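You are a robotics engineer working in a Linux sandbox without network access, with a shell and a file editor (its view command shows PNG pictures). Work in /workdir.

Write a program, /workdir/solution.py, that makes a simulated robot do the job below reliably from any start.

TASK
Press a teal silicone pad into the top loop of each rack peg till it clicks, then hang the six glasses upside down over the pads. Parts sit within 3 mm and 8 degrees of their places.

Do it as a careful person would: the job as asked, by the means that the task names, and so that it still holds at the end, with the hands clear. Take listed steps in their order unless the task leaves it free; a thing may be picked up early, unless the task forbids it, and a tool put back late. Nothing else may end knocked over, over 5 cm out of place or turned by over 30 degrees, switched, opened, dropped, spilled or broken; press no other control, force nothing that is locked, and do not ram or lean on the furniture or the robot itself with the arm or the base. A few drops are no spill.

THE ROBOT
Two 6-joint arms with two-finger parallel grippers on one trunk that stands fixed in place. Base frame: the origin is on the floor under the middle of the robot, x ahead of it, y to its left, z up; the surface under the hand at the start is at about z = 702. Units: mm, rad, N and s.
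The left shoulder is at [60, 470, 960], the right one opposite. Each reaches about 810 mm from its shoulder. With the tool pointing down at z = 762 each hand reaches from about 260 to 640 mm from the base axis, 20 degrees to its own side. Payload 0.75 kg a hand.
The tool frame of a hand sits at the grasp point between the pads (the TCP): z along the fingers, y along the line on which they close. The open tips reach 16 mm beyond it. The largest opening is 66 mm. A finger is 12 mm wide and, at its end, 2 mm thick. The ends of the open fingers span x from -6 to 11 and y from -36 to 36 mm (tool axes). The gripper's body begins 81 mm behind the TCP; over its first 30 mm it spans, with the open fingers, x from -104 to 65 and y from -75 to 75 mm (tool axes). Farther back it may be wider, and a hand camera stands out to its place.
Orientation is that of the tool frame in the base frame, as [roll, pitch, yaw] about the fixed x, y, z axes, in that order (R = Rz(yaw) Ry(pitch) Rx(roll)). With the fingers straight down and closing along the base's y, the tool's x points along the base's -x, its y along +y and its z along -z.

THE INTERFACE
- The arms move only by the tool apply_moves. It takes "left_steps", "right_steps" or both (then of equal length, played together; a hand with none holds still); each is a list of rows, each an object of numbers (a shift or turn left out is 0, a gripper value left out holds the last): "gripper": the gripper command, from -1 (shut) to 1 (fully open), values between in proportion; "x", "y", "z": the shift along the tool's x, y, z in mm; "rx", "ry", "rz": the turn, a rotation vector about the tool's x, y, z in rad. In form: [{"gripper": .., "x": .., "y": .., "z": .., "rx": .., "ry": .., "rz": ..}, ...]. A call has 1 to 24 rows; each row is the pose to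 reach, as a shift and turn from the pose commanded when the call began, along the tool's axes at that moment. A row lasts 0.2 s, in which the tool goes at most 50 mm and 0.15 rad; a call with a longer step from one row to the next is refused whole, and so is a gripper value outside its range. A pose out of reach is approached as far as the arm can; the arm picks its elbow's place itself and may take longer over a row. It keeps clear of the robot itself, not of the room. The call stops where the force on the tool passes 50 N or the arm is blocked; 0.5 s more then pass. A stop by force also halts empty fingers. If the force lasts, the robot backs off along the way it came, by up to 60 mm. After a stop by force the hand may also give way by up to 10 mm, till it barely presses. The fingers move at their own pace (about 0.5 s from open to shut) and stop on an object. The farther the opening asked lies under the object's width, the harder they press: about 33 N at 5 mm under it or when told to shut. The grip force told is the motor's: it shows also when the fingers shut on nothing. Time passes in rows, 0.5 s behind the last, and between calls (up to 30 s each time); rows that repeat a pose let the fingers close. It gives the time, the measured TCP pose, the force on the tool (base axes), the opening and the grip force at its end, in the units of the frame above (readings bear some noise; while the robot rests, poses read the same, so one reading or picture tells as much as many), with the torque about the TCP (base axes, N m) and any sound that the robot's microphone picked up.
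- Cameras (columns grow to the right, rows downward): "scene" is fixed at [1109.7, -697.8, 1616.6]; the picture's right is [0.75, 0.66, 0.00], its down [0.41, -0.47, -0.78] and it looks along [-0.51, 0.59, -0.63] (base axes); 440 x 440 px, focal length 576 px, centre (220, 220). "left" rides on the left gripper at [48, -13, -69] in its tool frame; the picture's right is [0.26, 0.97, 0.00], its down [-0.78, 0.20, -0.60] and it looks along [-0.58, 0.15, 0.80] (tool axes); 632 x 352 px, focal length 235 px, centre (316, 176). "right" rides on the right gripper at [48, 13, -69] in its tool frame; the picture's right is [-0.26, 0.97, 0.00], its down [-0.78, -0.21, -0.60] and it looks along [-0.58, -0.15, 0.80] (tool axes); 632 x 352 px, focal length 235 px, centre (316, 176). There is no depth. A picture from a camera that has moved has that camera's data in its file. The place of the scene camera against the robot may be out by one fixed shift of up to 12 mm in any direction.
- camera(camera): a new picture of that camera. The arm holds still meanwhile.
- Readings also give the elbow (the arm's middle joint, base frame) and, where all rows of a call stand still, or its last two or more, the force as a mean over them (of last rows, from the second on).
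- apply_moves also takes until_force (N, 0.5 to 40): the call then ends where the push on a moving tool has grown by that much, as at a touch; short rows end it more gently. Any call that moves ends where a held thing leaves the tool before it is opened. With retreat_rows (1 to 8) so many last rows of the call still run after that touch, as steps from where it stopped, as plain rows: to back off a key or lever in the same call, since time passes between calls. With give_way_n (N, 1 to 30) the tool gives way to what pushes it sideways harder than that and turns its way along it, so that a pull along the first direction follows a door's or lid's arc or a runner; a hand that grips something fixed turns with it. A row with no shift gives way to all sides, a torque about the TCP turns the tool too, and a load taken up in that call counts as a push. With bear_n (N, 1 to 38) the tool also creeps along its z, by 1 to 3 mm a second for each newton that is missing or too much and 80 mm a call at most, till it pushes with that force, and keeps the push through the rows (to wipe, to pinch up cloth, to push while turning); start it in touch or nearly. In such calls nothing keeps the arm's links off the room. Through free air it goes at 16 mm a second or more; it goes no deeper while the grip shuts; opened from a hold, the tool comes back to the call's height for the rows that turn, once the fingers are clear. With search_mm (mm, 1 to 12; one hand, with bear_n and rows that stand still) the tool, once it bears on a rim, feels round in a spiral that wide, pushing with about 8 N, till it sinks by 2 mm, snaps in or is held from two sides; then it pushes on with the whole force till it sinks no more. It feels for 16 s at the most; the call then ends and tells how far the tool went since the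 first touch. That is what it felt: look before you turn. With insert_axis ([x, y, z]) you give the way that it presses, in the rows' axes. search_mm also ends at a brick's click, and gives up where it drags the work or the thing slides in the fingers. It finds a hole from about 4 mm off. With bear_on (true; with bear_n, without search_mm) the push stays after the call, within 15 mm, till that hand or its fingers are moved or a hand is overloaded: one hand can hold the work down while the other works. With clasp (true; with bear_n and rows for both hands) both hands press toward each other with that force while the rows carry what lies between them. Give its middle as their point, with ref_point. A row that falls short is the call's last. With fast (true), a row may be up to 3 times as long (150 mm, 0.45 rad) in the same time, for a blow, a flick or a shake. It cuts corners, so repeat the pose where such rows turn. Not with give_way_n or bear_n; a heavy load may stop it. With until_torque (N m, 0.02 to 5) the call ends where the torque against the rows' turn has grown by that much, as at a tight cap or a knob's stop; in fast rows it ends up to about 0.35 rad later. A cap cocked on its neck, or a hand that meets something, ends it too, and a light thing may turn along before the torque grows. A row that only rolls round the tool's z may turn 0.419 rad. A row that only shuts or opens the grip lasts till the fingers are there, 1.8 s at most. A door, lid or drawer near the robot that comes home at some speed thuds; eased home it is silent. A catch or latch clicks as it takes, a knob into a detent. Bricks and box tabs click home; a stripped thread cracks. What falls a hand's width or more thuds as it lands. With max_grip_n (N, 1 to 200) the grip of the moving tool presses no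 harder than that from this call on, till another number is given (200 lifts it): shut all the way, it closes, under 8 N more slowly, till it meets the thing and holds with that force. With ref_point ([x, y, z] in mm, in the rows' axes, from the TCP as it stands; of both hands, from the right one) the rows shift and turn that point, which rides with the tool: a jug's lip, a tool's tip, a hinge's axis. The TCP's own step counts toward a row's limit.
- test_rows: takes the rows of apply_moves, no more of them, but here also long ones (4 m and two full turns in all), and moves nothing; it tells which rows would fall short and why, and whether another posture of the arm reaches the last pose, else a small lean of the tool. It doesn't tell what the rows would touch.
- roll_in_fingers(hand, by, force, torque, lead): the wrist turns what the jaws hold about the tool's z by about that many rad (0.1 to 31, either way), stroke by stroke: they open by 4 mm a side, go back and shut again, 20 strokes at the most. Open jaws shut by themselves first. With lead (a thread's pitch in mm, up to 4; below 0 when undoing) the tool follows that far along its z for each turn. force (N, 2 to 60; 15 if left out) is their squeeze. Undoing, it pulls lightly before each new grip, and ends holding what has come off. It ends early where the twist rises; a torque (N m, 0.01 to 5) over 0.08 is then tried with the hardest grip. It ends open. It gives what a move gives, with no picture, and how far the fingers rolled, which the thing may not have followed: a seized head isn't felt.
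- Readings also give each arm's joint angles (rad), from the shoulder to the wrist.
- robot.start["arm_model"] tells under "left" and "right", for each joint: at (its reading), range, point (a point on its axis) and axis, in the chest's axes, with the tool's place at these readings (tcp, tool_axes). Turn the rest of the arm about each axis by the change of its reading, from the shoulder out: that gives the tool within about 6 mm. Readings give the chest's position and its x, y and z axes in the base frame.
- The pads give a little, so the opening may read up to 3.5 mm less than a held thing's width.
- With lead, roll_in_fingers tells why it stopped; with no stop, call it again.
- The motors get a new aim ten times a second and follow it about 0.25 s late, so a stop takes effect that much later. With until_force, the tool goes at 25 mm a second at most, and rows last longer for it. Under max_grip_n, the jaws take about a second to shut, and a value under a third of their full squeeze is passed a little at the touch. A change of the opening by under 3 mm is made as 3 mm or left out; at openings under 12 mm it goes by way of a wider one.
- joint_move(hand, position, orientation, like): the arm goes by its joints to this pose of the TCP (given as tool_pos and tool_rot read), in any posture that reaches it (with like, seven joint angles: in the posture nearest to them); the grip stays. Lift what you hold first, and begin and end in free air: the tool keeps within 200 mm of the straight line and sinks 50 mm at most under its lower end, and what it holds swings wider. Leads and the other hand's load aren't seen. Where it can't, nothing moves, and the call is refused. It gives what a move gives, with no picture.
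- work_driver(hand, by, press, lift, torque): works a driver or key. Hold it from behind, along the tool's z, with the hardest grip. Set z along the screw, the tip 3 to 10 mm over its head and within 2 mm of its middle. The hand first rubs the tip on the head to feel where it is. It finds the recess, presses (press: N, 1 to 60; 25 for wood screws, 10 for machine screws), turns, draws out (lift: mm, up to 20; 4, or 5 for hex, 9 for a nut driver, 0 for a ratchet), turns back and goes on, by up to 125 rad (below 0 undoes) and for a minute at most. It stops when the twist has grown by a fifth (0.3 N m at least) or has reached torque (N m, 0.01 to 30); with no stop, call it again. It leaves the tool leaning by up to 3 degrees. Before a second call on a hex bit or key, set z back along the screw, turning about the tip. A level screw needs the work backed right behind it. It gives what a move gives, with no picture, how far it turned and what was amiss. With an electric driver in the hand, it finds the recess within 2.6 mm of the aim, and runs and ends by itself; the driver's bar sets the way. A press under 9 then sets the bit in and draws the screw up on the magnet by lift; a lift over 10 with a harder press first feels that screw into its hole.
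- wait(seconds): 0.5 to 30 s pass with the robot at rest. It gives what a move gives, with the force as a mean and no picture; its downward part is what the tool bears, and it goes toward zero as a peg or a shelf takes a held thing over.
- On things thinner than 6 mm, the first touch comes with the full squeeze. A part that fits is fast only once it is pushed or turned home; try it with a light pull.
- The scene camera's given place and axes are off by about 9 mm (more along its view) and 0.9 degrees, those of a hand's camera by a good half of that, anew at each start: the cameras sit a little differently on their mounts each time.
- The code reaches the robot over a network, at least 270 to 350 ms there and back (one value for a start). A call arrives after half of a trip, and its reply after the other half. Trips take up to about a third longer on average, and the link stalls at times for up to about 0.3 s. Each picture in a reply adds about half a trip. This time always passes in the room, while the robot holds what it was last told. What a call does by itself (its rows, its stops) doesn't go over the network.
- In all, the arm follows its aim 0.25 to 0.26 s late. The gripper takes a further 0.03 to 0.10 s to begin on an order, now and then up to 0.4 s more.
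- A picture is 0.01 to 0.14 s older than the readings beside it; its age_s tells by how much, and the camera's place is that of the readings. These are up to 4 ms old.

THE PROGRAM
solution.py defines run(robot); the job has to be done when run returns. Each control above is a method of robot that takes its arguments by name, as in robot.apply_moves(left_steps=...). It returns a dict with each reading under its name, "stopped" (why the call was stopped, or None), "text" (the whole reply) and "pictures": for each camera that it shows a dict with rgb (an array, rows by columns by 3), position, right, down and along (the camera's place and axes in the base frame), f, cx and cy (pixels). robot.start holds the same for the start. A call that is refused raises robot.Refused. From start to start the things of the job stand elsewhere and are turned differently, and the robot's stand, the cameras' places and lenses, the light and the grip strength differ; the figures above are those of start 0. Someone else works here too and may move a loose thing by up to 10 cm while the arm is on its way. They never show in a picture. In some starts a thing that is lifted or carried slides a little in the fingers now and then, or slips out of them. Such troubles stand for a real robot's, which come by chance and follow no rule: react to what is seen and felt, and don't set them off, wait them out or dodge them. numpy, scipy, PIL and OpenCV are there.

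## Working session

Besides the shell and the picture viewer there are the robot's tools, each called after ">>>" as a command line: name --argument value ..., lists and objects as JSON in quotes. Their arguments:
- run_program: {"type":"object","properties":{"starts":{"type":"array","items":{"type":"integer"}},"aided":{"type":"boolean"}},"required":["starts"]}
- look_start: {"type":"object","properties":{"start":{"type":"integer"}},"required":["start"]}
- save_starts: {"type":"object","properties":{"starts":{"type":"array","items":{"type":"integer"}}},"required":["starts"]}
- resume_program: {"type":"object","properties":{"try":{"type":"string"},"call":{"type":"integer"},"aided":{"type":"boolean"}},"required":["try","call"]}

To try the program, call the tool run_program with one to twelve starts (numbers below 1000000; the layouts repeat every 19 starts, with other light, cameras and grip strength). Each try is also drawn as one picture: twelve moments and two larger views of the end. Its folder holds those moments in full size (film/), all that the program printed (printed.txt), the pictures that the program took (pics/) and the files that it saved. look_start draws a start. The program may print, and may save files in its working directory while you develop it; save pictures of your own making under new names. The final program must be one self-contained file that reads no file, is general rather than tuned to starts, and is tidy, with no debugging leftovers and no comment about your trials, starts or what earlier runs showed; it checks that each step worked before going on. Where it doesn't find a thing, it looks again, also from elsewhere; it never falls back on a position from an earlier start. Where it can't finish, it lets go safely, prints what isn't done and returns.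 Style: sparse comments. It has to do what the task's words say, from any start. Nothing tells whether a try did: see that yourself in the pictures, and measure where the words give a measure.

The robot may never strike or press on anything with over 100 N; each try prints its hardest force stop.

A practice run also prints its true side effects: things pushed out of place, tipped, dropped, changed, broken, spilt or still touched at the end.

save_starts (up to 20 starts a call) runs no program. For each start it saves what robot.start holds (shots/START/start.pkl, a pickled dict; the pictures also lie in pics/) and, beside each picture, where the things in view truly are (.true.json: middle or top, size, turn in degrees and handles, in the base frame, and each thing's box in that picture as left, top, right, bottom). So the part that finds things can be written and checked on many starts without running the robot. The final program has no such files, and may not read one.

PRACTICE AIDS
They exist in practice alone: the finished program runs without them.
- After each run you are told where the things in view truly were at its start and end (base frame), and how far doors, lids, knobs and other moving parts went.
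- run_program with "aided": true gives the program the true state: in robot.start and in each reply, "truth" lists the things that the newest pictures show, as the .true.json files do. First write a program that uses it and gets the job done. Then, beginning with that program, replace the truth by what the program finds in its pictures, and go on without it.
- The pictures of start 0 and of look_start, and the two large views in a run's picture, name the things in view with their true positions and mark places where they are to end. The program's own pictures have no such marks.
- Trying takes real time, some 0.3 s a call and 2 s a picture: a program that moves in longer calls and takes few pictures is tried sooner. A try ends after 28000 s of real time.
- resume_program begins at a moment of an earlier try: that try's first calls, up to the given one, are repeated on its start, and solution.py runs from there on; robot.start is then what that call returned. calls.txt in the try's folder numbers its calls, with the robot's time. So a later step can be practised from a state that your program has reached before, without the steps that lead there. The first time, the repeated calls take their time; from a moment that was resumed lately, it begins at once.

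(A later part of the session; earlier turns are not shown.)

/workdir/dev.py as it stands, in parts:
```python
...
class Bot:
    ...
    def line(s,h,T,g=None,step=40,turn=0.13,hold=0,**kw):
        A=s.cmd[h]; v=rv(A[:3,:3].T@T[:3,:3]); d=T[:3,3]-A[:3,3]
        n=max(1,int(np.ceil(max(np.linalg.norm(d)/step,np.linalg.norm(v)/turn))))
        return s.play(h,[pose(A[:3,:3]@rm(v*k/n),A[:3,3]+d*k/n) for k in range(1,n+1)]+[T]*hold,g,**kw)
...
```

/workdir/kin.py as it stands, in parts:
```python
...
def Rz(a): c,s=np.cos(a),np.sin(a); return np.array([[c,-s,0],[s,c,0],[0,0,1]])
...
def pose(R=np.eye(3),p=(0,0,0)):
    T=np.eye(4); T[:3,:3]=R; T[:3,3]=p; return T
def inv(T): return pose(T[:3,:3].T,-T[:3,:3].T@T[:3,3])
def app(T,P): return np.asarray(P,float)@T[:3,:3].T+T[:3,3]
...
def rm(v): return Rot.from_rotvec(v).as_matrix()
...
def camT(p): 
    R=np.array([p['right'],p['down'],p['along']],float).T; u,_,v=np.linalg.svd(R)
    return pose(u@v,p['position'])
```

View /workdir/tmp/b.png

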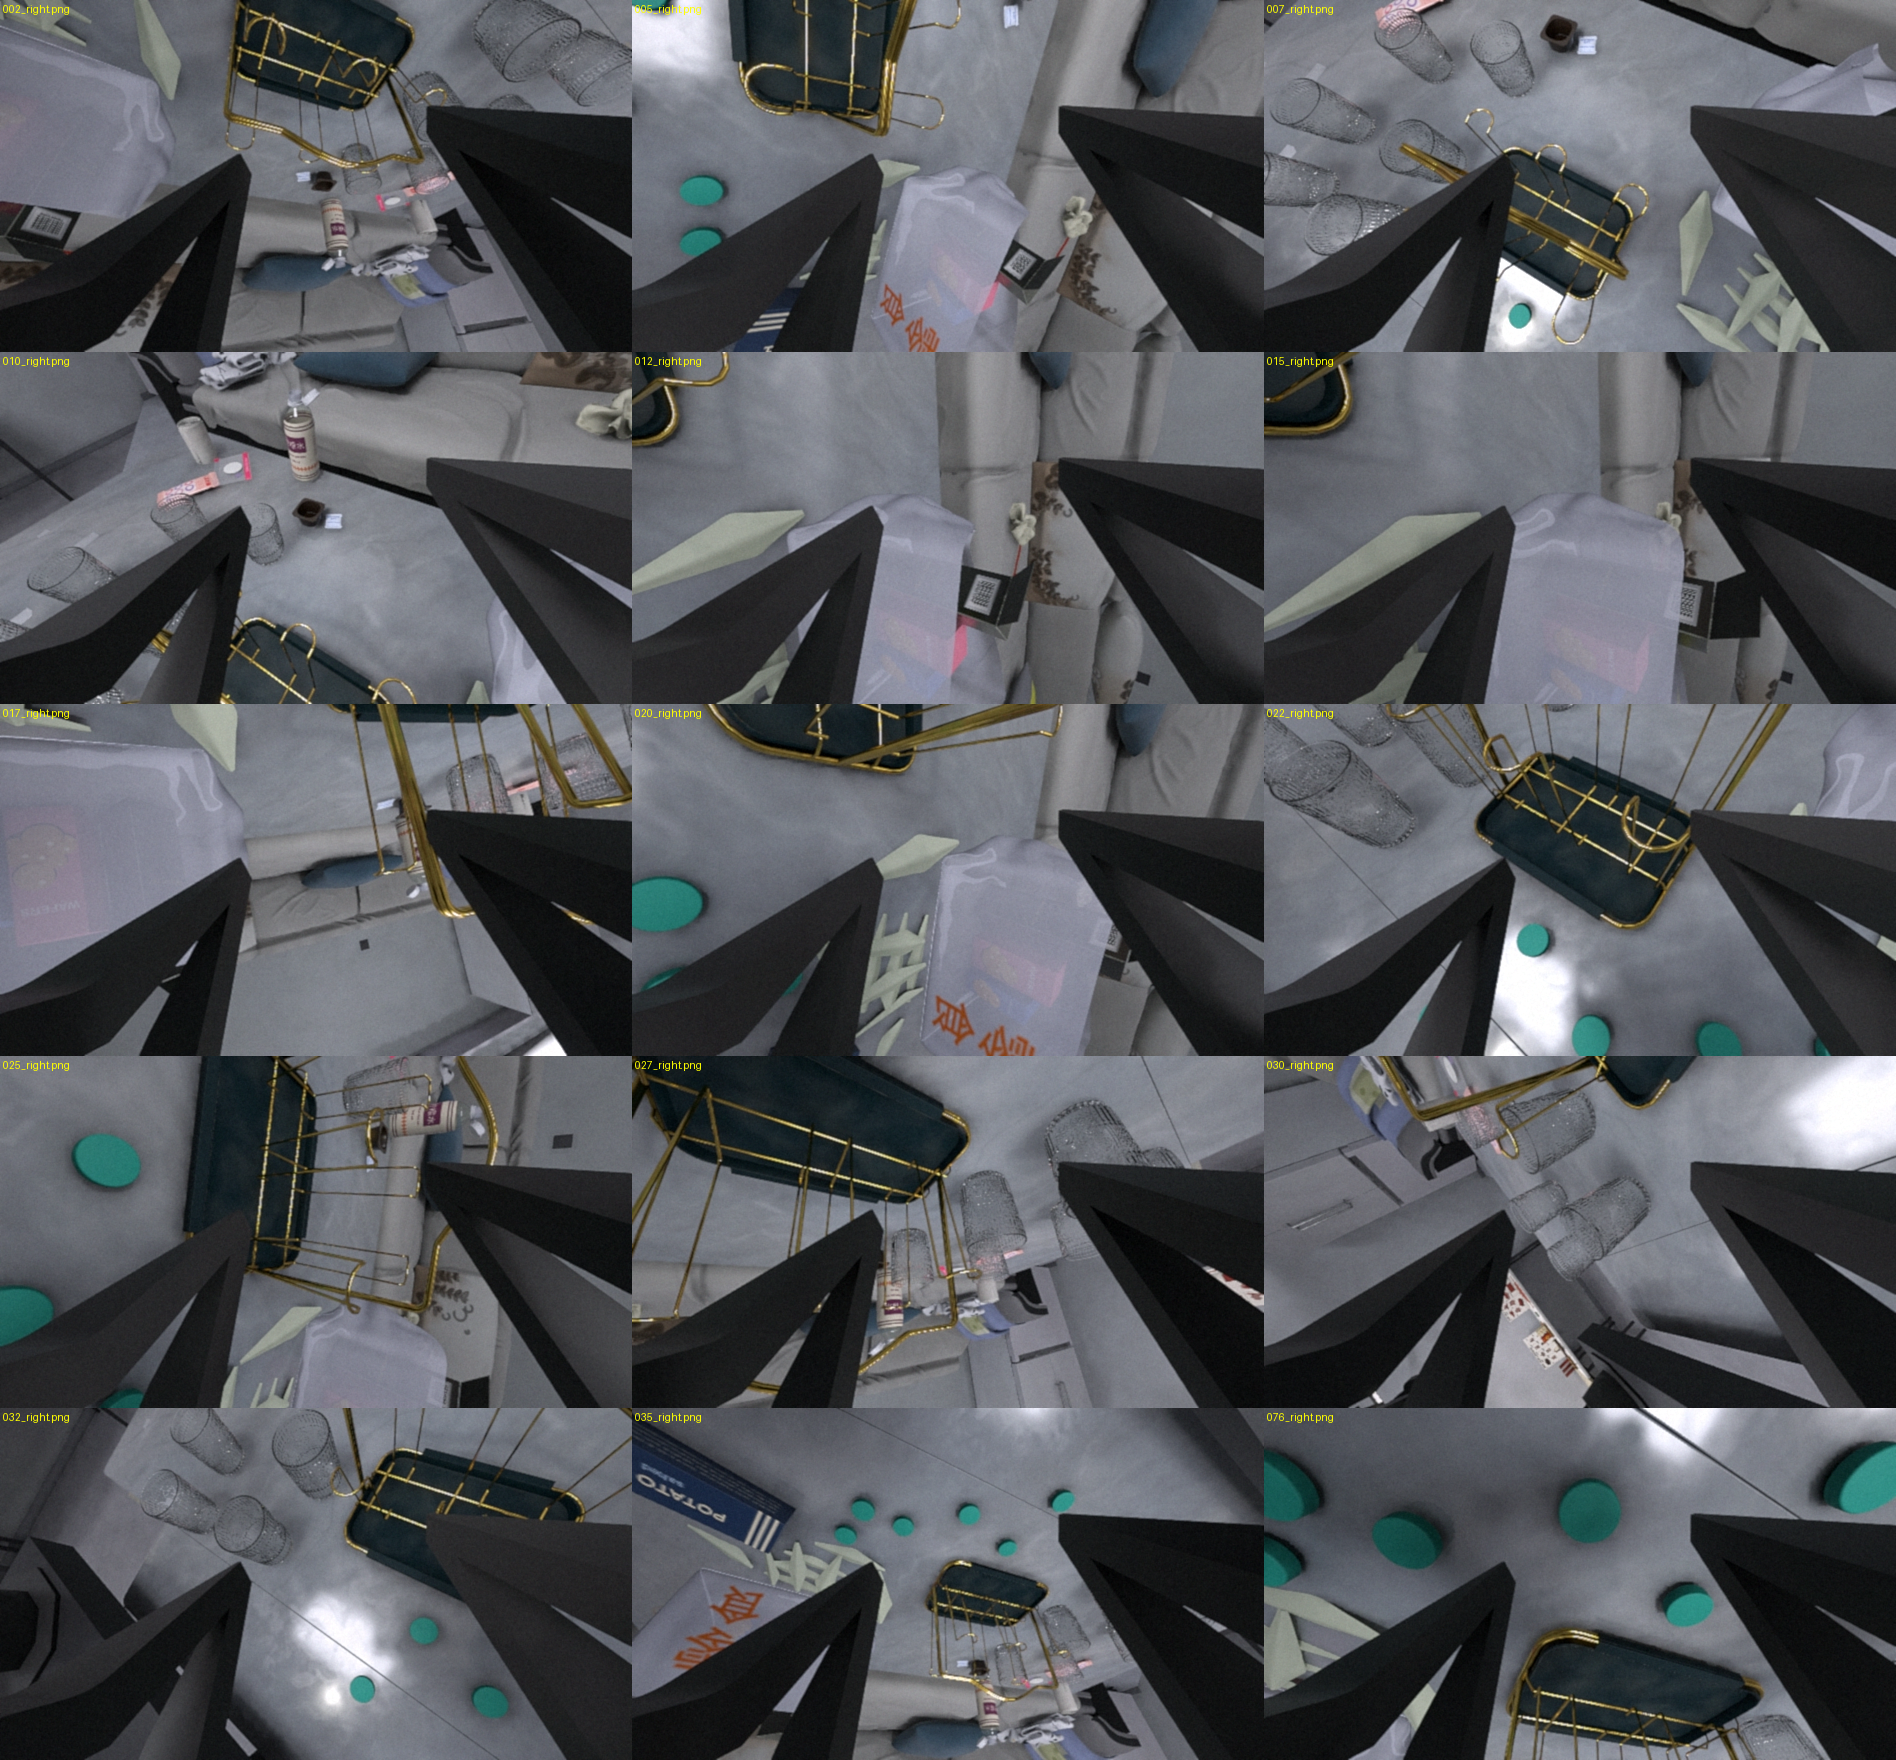

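View /workdir/tmp/a.png

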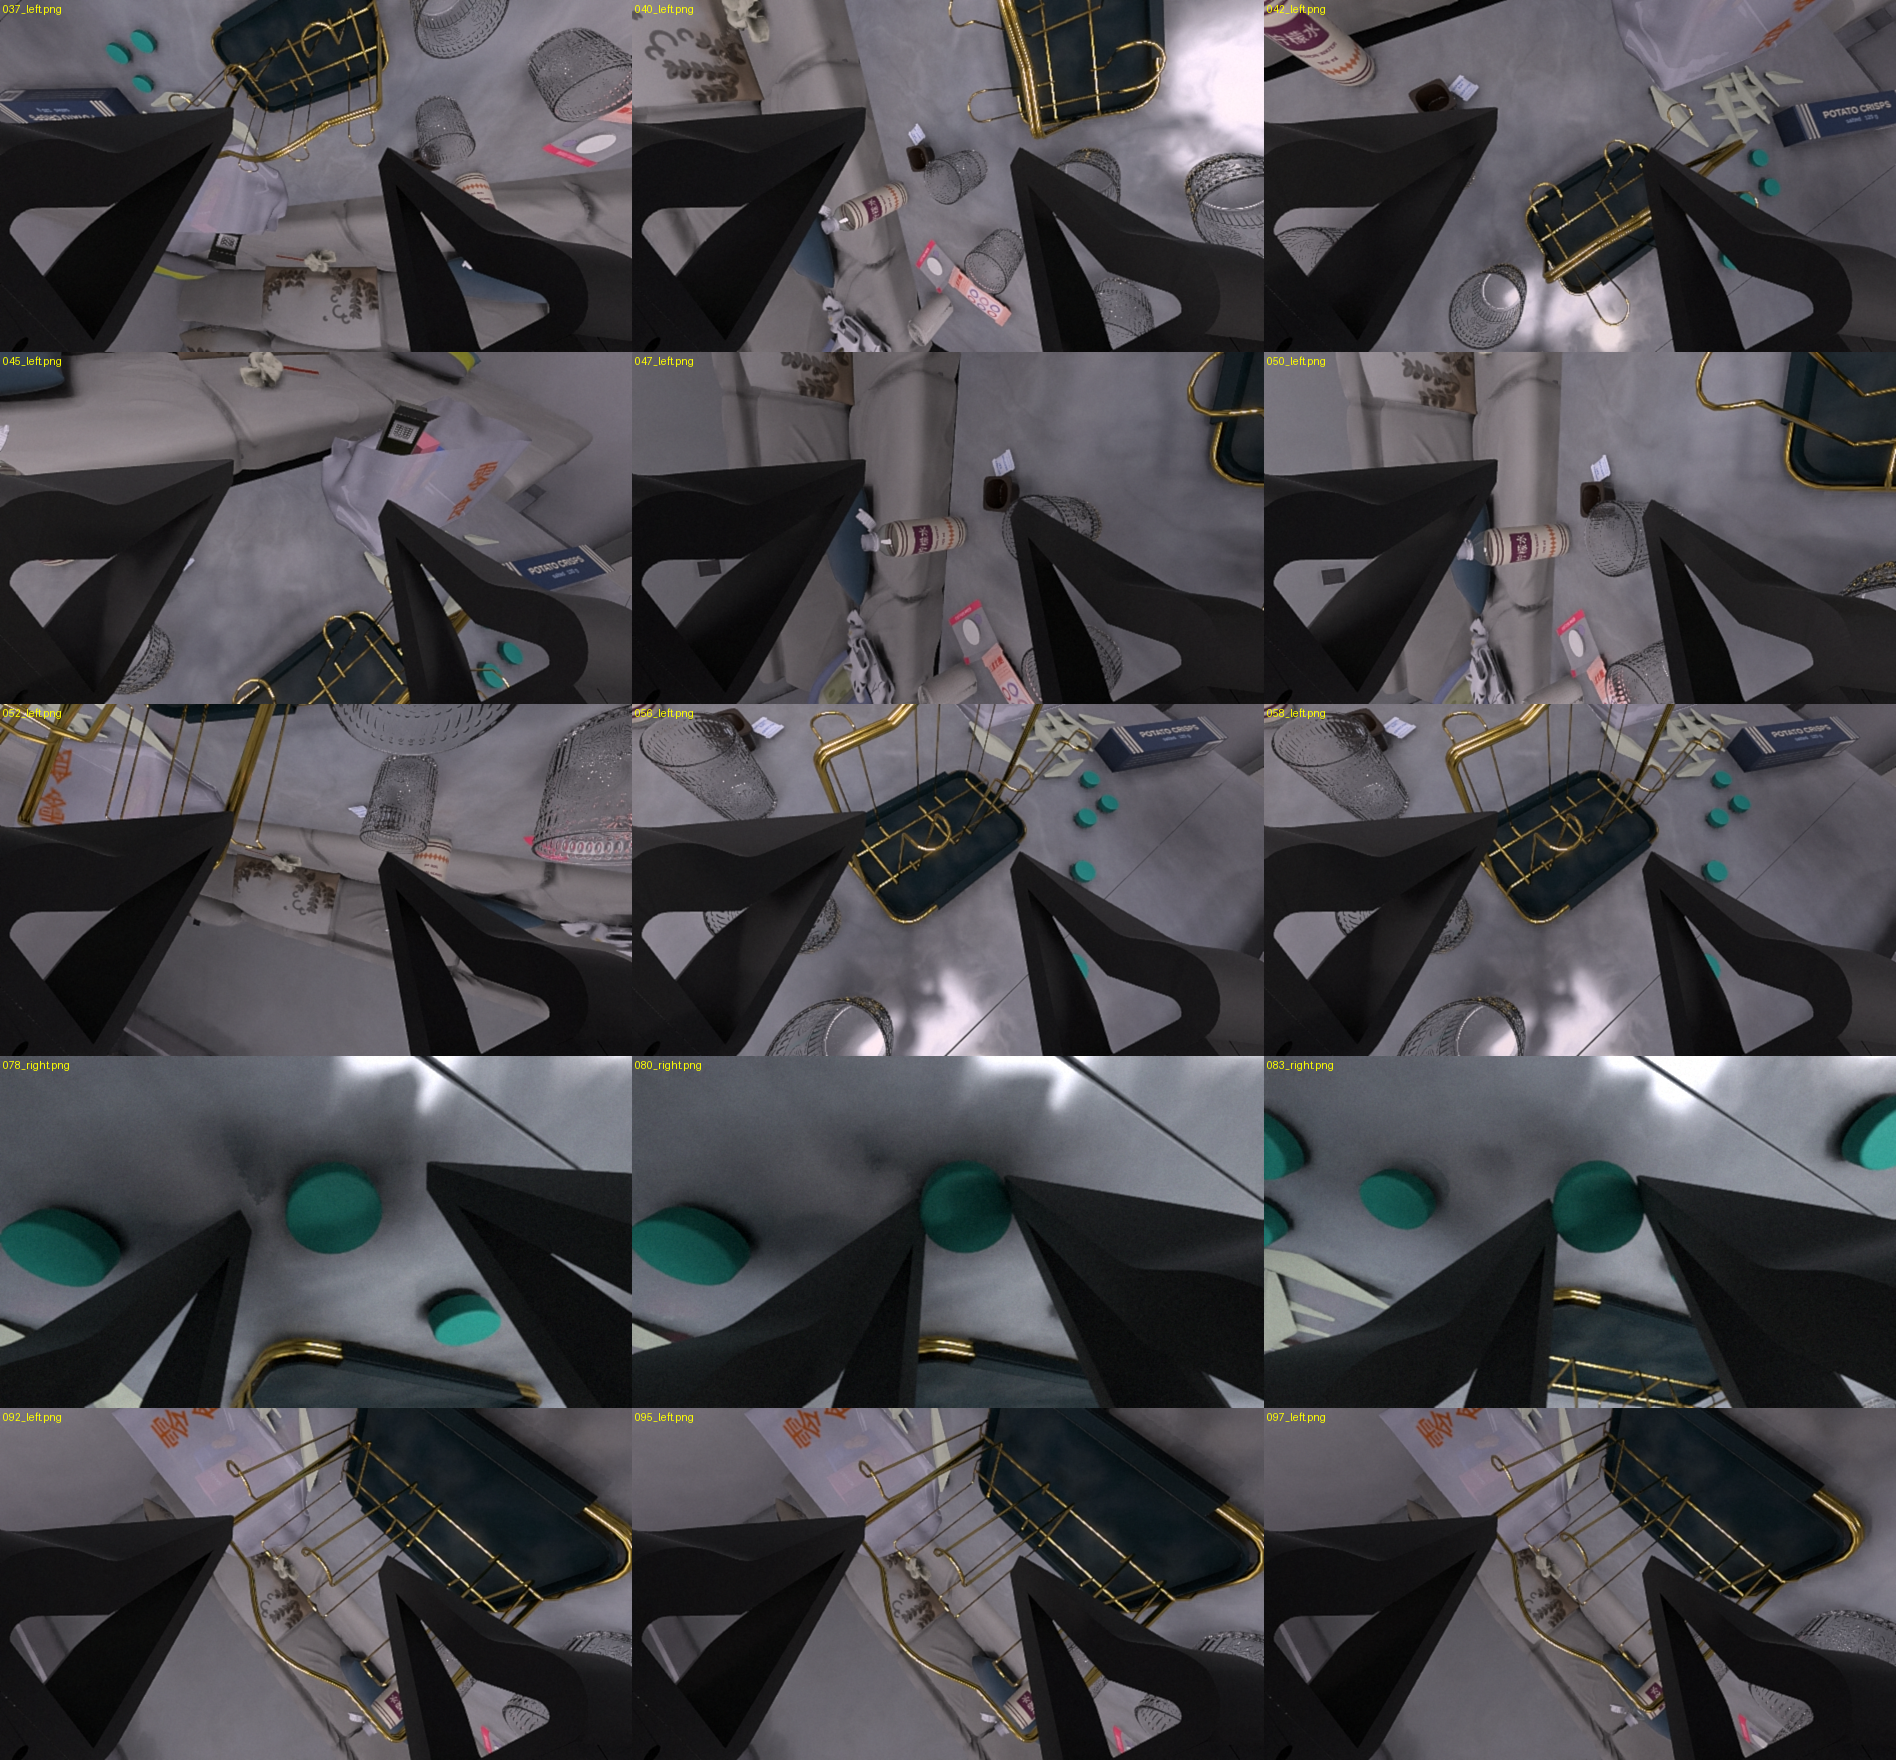

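```bash
cd /workdir && cat > zoom.py <<'E'
import sys,numpy as np
from PIL import Image, ImageDraw
def zoom(f,box,k,out,gamma=0.8,grid=20):
    im=Image.open(f).convert('RGB') if isinstance(f,str) else Image.fromarray(f)
    im=im.crop(box); im=im.resize((im.width*k,im.height*k),Image.BICUBIC)
    im=Image.fromarray((255*(np.asarray(im)/255.)**gamma).astype(np.uint8))
    d=ImageDraw.Draw(im)
    if grid:
      for x in range(-(-box[0]//grid)*grid,box[2],grid): d.text(((x-box[0])*k+2,0),str(x),fill=(255,0,255)); d.line([((x-box[0])*k,0),((x-box[0])*k,16)],fill=(255,0,255))
      for y in range(-(-box[1]//grid)*grid,box[3],grid): d.text((0,(y-box[1])*k+2),str(y),fill=(255,0,255)); d.line([(0,(y-box[1])*k),(16,(y-box[1])*k)],fill=(255,0,255))
    im.save(out)
if __name__=='__main__': zoom(sys.argv[1],tuple(map(int,sys.argv[2:6])),int(sys.argv[6]),sys.argv[7])
E
python3 zoom.py runs/004_start0/pics/092_left.png 200 0 632 352 4 tmp/a.png; python3 zoom.py runs/004_start0/pics/022_right.png 160 0 520 250 5 tmp/b.png; python3 zoom.py runs/004_start0/pics/005_right.png 80 0 350 160 6 tmp/c.png
```

```text
(no output)
```

View /workdir/tmp/a.png

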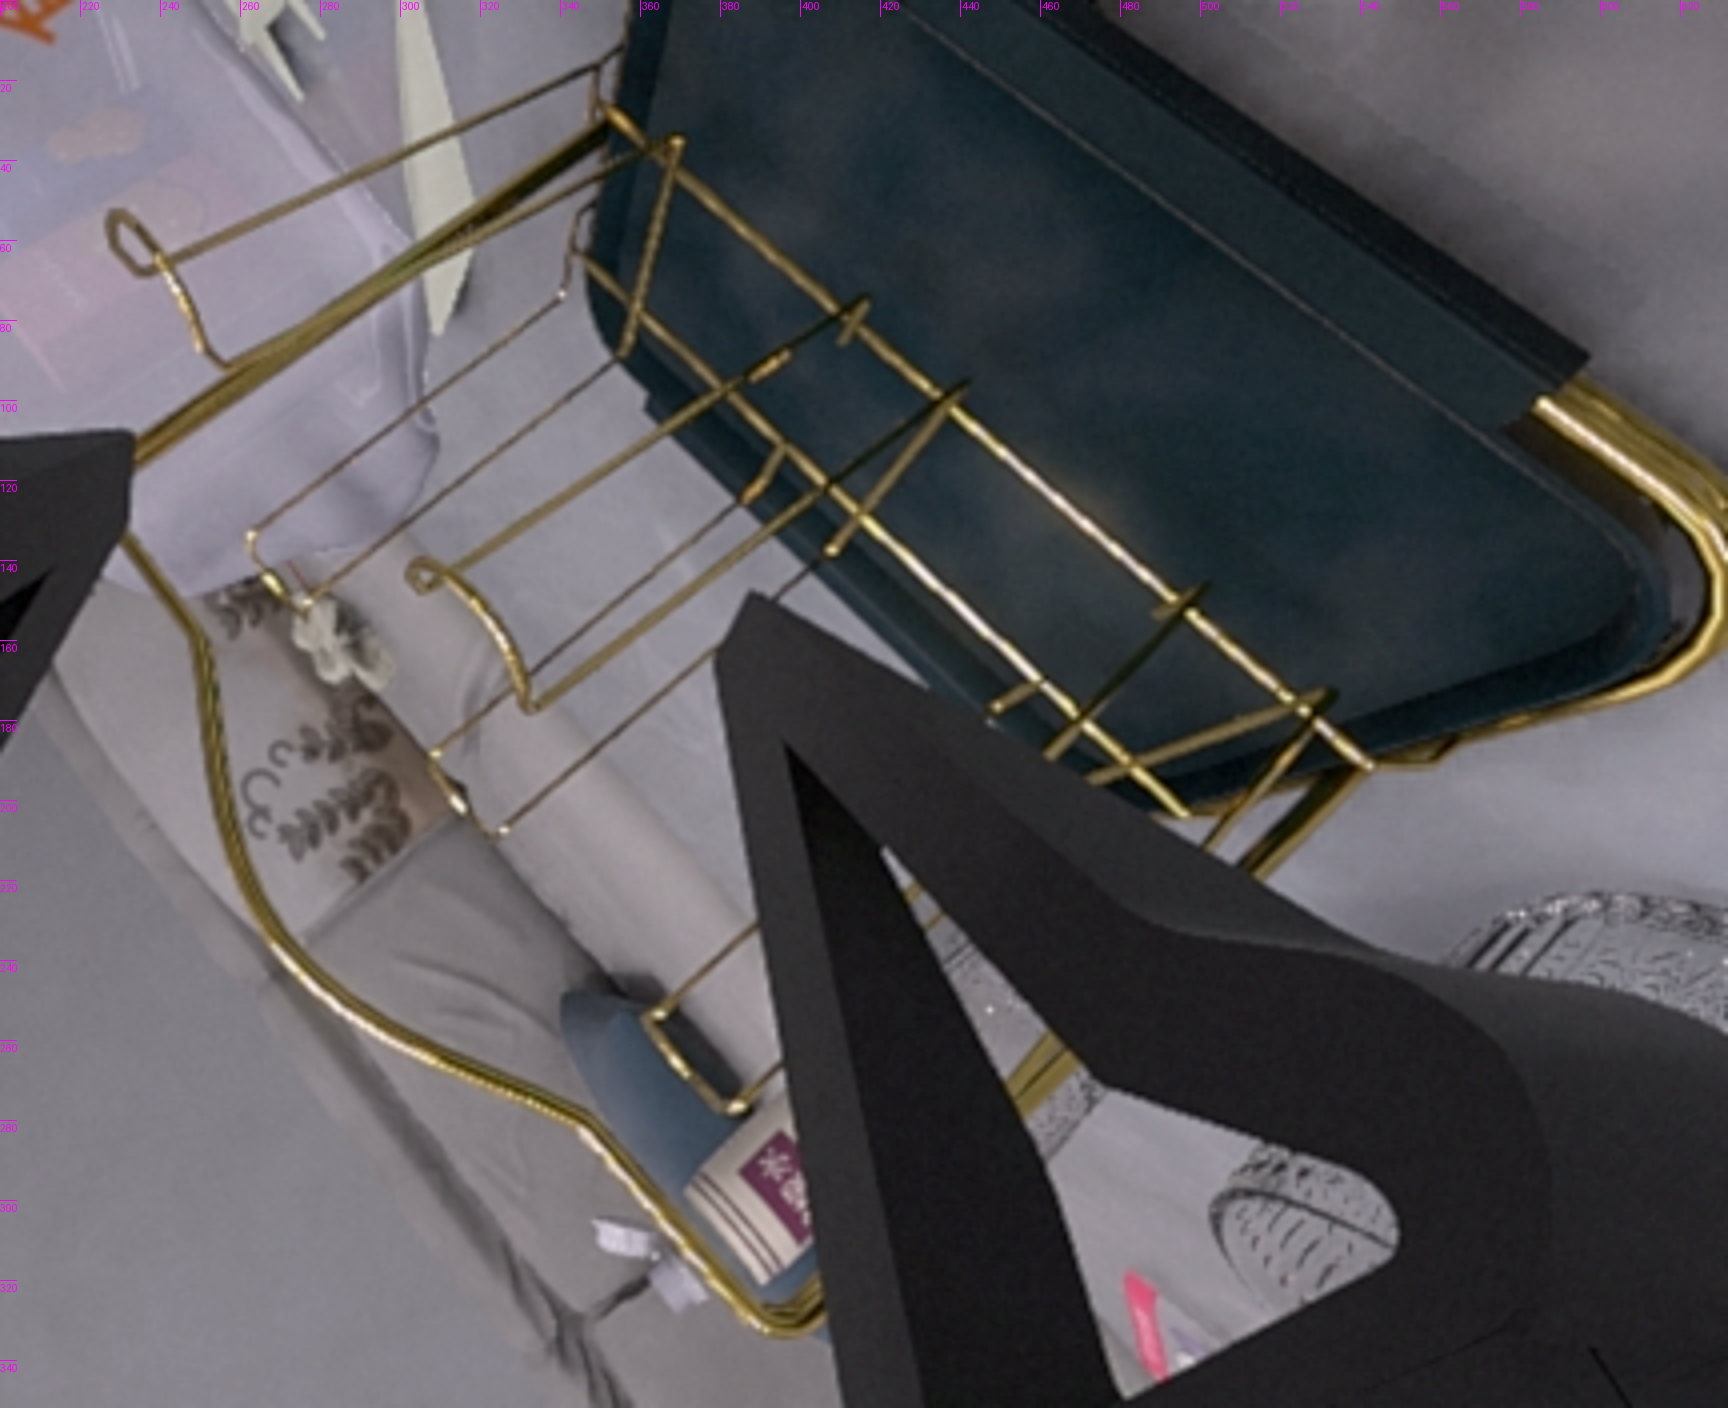

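View /workdir/tmp/b.png

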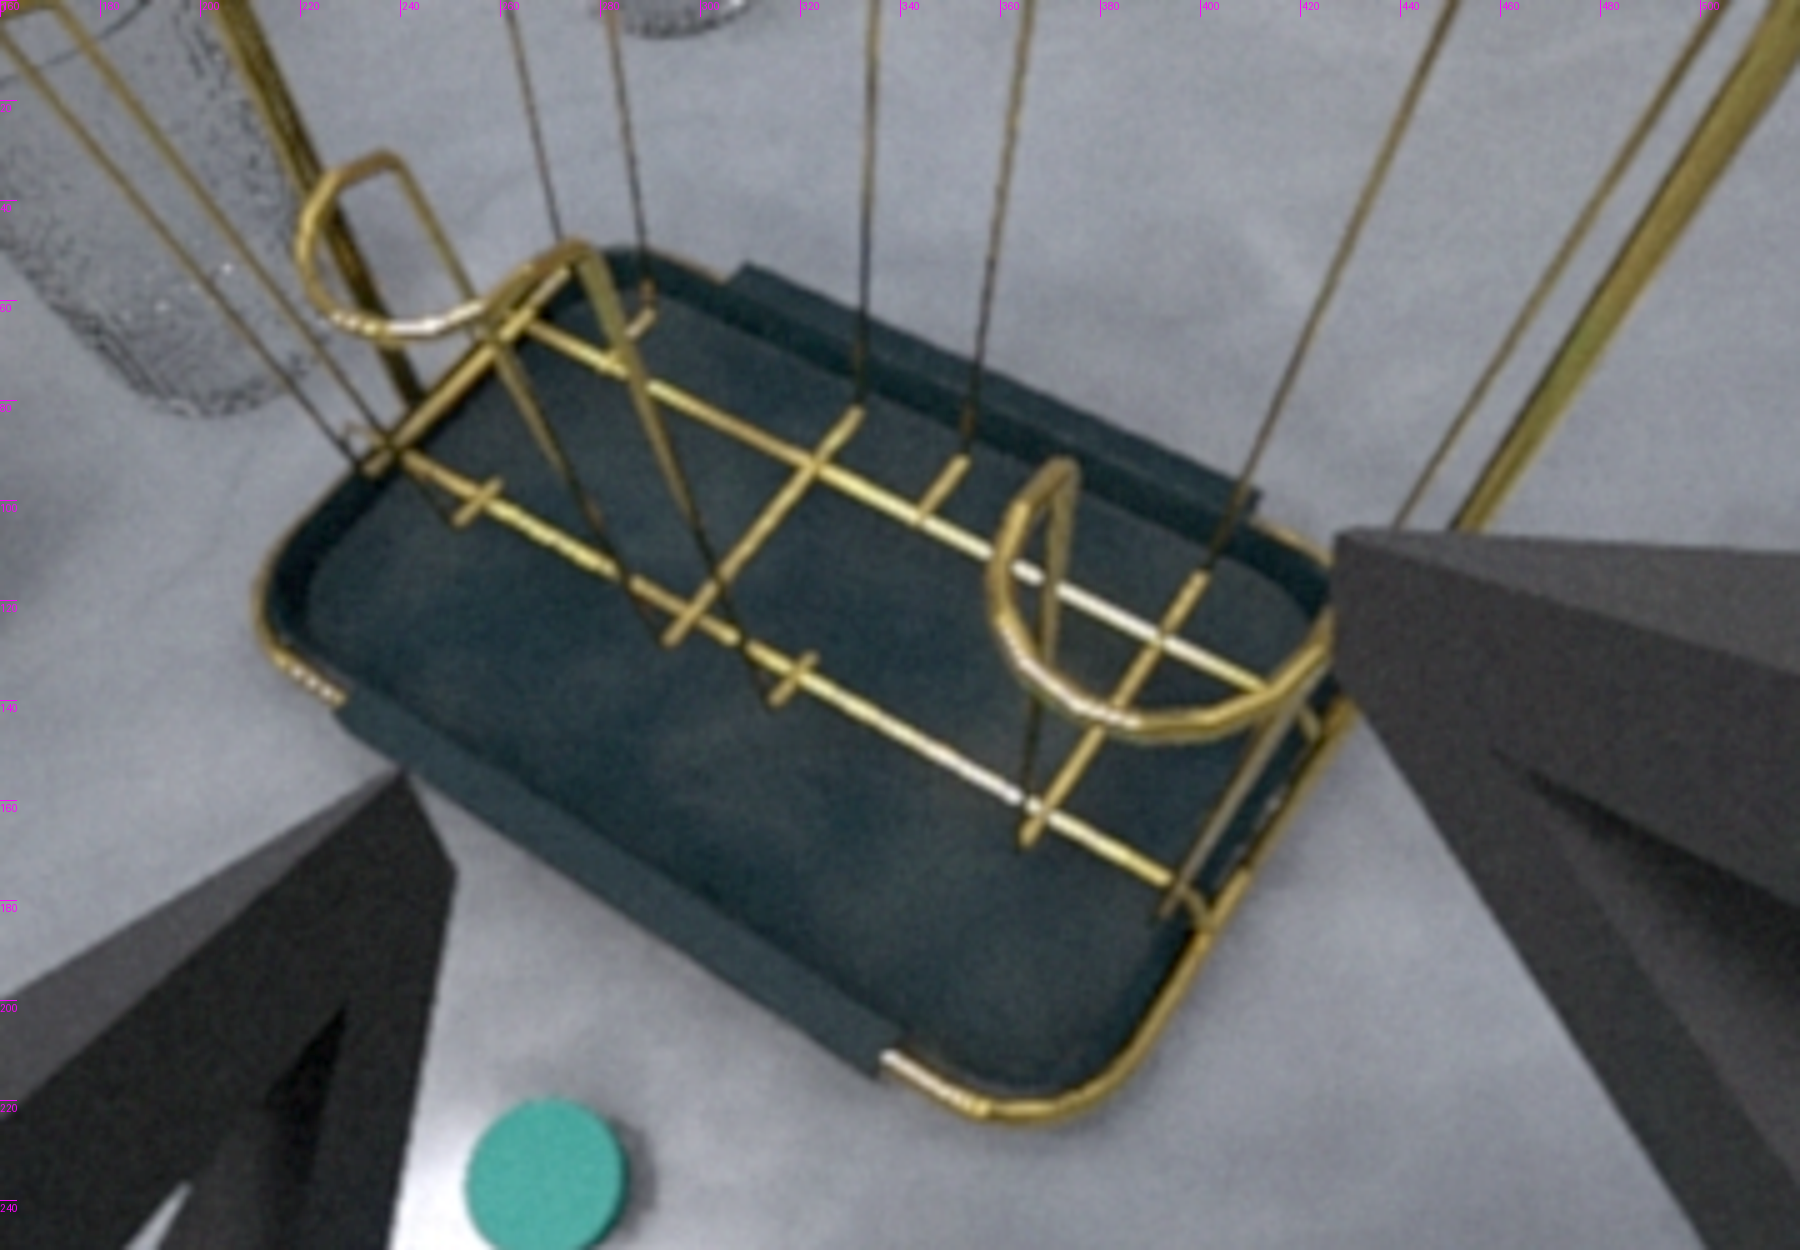

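View /workdir/tmp/c.png

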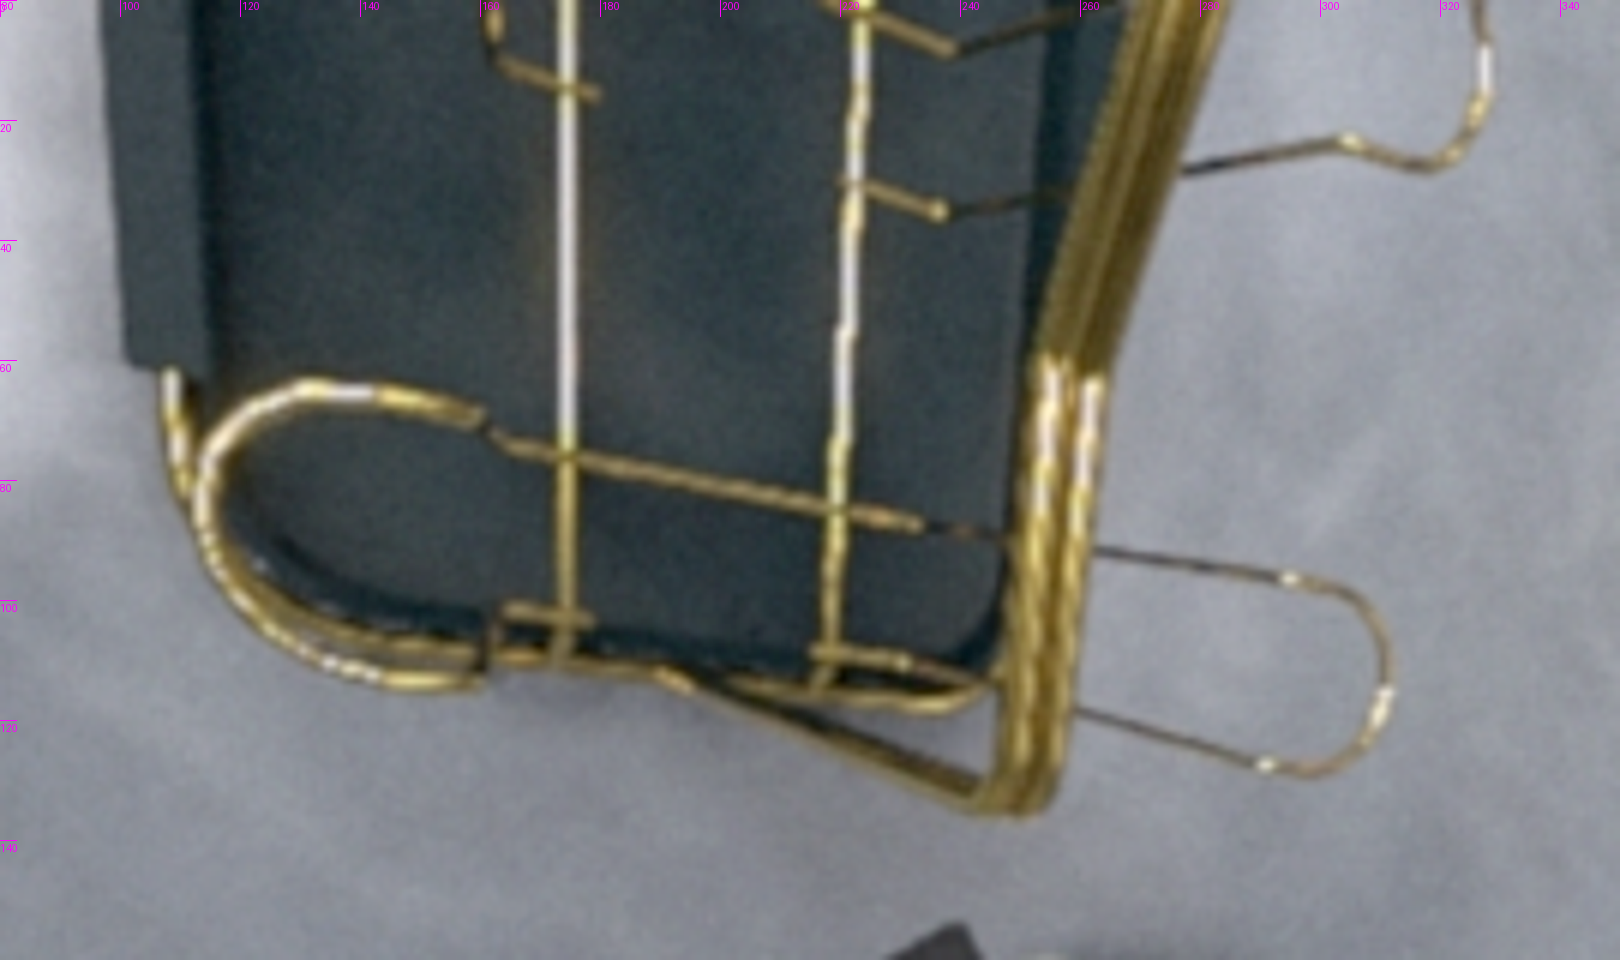

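```bash
cd /workdir && cat > ba0.py <<'E'
from kin import *
import json
from scipy.optimize import least_squares
np.set_printoptions(precision=2,suppress=True,linewidth=160)
# (kind, side, peg, wire)
obs={'092_left':((200,0,4),[('f',-1,-1,1,680,140),('k',-1,-1,1,228,365),('k',-1,-1,-1,145,272),('f',-1,0,-1,868,298),('f',-1,0,1,968,383),('k',-1,0,-1,420,587),('k',-1,0,1,532,710),('f',-1,1,-1,1210,585),('f',-1,1,1,1333,692),('f',1,-1,-1,562,296),('f',1,-1,1,624,355),('k',1,-1,-1,251,538),('k',1,-1,1,305,603),('f',1,0,-1,745,503),('f',1,0,1,832,552),('k',1,0,-1,434,757),('k',1,0,1,502,832),('f',1,1,-1,993,712),('k',1,1,-1,655,1017),('k',1,1,1,735,1108),('r',-1,1,0,1372,768),('r',1,1,0,1187,815),('r',-1,-1,0,610,113),('r',1,-1,0,578,253)]),
'022_right':((160,0,5),[('f',-1,0,1,670,640),('f',-1,0,-1,775,703),('k',-1,0,1,385,158),('k',-1,0,-1,577,247),('f',-1,-1,1,1027,843),('k',-1,-1,1,1062,465),('f',-1,-1,-1,1163,915),('f',-1,1,-1,458,522),('f',-1,1,1,368,470),('f',1,0,1,858,412),('f',1,0,-1,963,460),('f',1,-1,1,1203,572),('f',1,1,-1,650,315),('r',-1,-1,0,1175,885),('r',-1,1,0,400,455),('r',1,1,0,525,320)]),
'005_right':((80,0,6),[('k',-1,-1,1,482,415),('f',-1,-1,1,505,445),('k',-1,-1,-1,485,685),('f',-1,-1,-1,503,610),('f',-1,0,-1,497,65),('f',1,0,1,952,50),('f',1,0,-1,940,211),('k',1,0,-1,1348,142),('f',1,-1,1,920,524),('f',1,-1,-1,905,661),('k',1,-1,1,1290,579),('k',1,-1,-1,1266,765)])}
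RK=pose(Rz(np.radians(5)),(574,17,701.4))
cams={k:inv(RK)@camT(json.load(open(f'runs/004_start0/pics/{k}.json'))) for k in obs}
def pt(p,kind,s,g,w):
    P,W,fx,fz,kx,kz,rx,ry,rz,Wk=p
    return {'f':(s*fx,g*P+w*W,fz),'k':(s*kx,g*P+w*Wk,kz),'r':(s*rx,g*ry,rz)}[kind]
def res(x):
    out=[]
    for i,(k,((x0,y0,z),L)) in enumerate(obs.items()):
        d=x[10+6*i:16+6*i]; C=cams[k]@pose(rm(d[:3]),d[3:])
        for o in L:
            c=app(inv(C),pt(x[:10],*o[:4])); out+=[316+235.2*c[0]/c[2]-(x0+o[4]/z),176+235.2*c[1]/c[2]-(y0+o[5]/z)]
        out+=list(d[:3]/.1)+list(d[3:]/10)
    return np.array(out)
s=least_squares(res,np.r_[95,15,35,35,60,160,25,115,32,15,np.zeros(18)],loss='soft_l1')
print(s.x[:10]); print(s.x[10:].reshape(3,6)*[57,57,57,1,1,1]); print(s.fun.std())
E
python3 ba0.py
```

```text
[ 96.11  15.42  39.98  33.72  56.64 166.52  26.96 119.51  23.27  15.58]
[[  1.48   1.94  -4.83   2.    15.27 -11.2 ]
 [ -1.24  -0.59   1.29 -10.06  -1.97   6.03]
 [  0.9   -0.5    0.45  -0.98  -2.24   0.92]]
2.1077239271646895
```

```bash
cd /workdir && cat >> ba0.py <<'E'
i=0
for k,(_,L) in obs.items():
    for o in L:
        print(k,o,s.fun[i:i+2]); i+=2
    i+=6
E
python3 ba0.py
```

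```text
[ 96.11  15.42  39.98  33.72  56.64 166.52  26.96 119.51  23.27  15.58]
[[  1.48   1.94  -4.83   2.    15.27 -11.2 ]
 [ -1.24  -0.59   1.29 -10.06  -1.97   6.03]
 [  0.9   -0.5    0.45  -0.98  -2.24   0.92]]
2.1077239271646895
092_left ('f', -1, -1, 1, 680, 140) [-0.53  0.07]
092_left ('k', -1, -1, 1, 228, 365) [-0.15 -0.03]
092_left ('k', -1, -1, -1, 145, 272) [ 0.02 -0.06]
092_left ('f', -1, 0, -1, 868, 298) [0.2  0.67]
092_left ('f', -1, 0, 1, 968, 383) [0.36 0.56]
092_left ('k', -1, 0, -1, 420, 587) [ 0.72 -0.25]
092_left ('k', -1, 0, 1, 532, 710) [-0.4 -0.6]
092_left ('f', -1, 1, -1, 1210, 585) [-0.22  0.41]
092_left ('f', -1, 1, 1, 1333, 692) [1.04 0.55]
092_left ('f', 1, -1, -1, 562, 296) [0.42 0.74]
092_left ('f', 1, -1, 1, 624, 355) [0.13 0.38]
092_left ('k', 1, -1, -1, 251, 538) [ 0.39 -0.01]
092_left ('k', 1, -1, 1, 305, 603) [0.87 0.52]
092_left ('f', 1, 0, -1, 745, 503) [ 4.76 -3.64]
092_left ('f', 1, 0, 1, 832, 552) [0.89 1.03]
092_left ('k', 1, 0, -1, 434, 757) [0.3  0.04]
092_left ('k', 1, 0, 1, 502, 832) [-0.13  1.17]
092_left ('f', 1, 1, -1, 993, 712) [1.92 0.08]
092_left ('k', 1, 1, -1, 655, 1017) [-0.57  0.3 ]
092_left ('k', 1, 1, 1, 735, 1108) [-0.65  1.46]
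092_left ('r', -1, 1, 0, 1372, 768) [ -7.03 -13.56]
092_left ('r', 1, 1, 0, 1187, 815) [-5.48 -8.84]
092_left ('r', -1, -1, 0, 610, 113) [-2.75 -7.08]
092_left ('r', 1, -1, 0, 578, 253) [-0.55 -3.38]
022_right ('f', -1, 0, 1, 670, 640) [-0.75  0.07]
022_right ('f', -1, 0, -1, 775, 703) [-0.35 -0.45]
022_right ('k', -1, 0, 1, 385, 158) [0.84 0.19]
022_right ('k', -1, 0, -1, 577, 247) [ 0.23 -0.37]
022_right ('f', -1, -1, 1, 1027, 843) [-0.47 -0.06]
022_right ('k', -1, -1, 1, 1062, 465) [-0.34  0.02]
022_right ('f', -1, -1, -1, 1163, 915) [-1.22  0.48]
022_right ('f', -1, 1, -1, 458, 522) [0.52 0.45]
022_right ('f', -1, 1, 1, 368, 470) [0.84 0.86]
022_right ('f', 1, 0, 1, 858, 412) [-0.64 -1.09]
022_right ('f', 1, 0, -1, 963, 460) [-0.55 -0.85]
022_right ('f', 1, -1, 1, 1203, 572) [ 0.63 -0.32]
022_right ('f', 1, 1, -1, 650, 315) [ 0.18 -0.7 ]
022_right ('r', -1, -1, 0, 1175, 885) [7.22 3.88]
022_right ('r', -1, 1, 0, 400, 455) [-0.25 -0.  ]
022_right ('r', 1, 1, 0, 525, 320) [-0.45  0.37]
005_right ('k', -1, -1, 1, 482, 415) [ 0.03 -0.12]
005_right ('f', -1, -1, 1, 505, 445) [-0.19  0.27]
005_right ('k', -1, -1, -1, 485, 685) [ 0.05 -0.03]
005_right ('f', -1, -1, -1, 503, 610) [0.35 0.18]
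005_right ('f', -1, 0, -1, 497, 65) [ 0.66 -0.39]
005_right ('f', 1, 0, 1, 952, 50) [-0.36 -0.49]
005_right ('f', 1, 0, -1, 940, 211) [-0.21 -0.2 ]
005_right ('k', 1, 0, -1, 1348, 142) [0.23 0.12]
005_right ('f', 1, -1, 1, 920, 524) [-0.49  0.39]
005_right ('f', 1, -1, -1, 905, 661) [0.44 0.51]
005_right ('k', 1, -1, 1, 1290, 579) [-0.14 -0.09]
005_right ('k', 1, -1, -1, 1266, 765) [-0.44  0.02]
```

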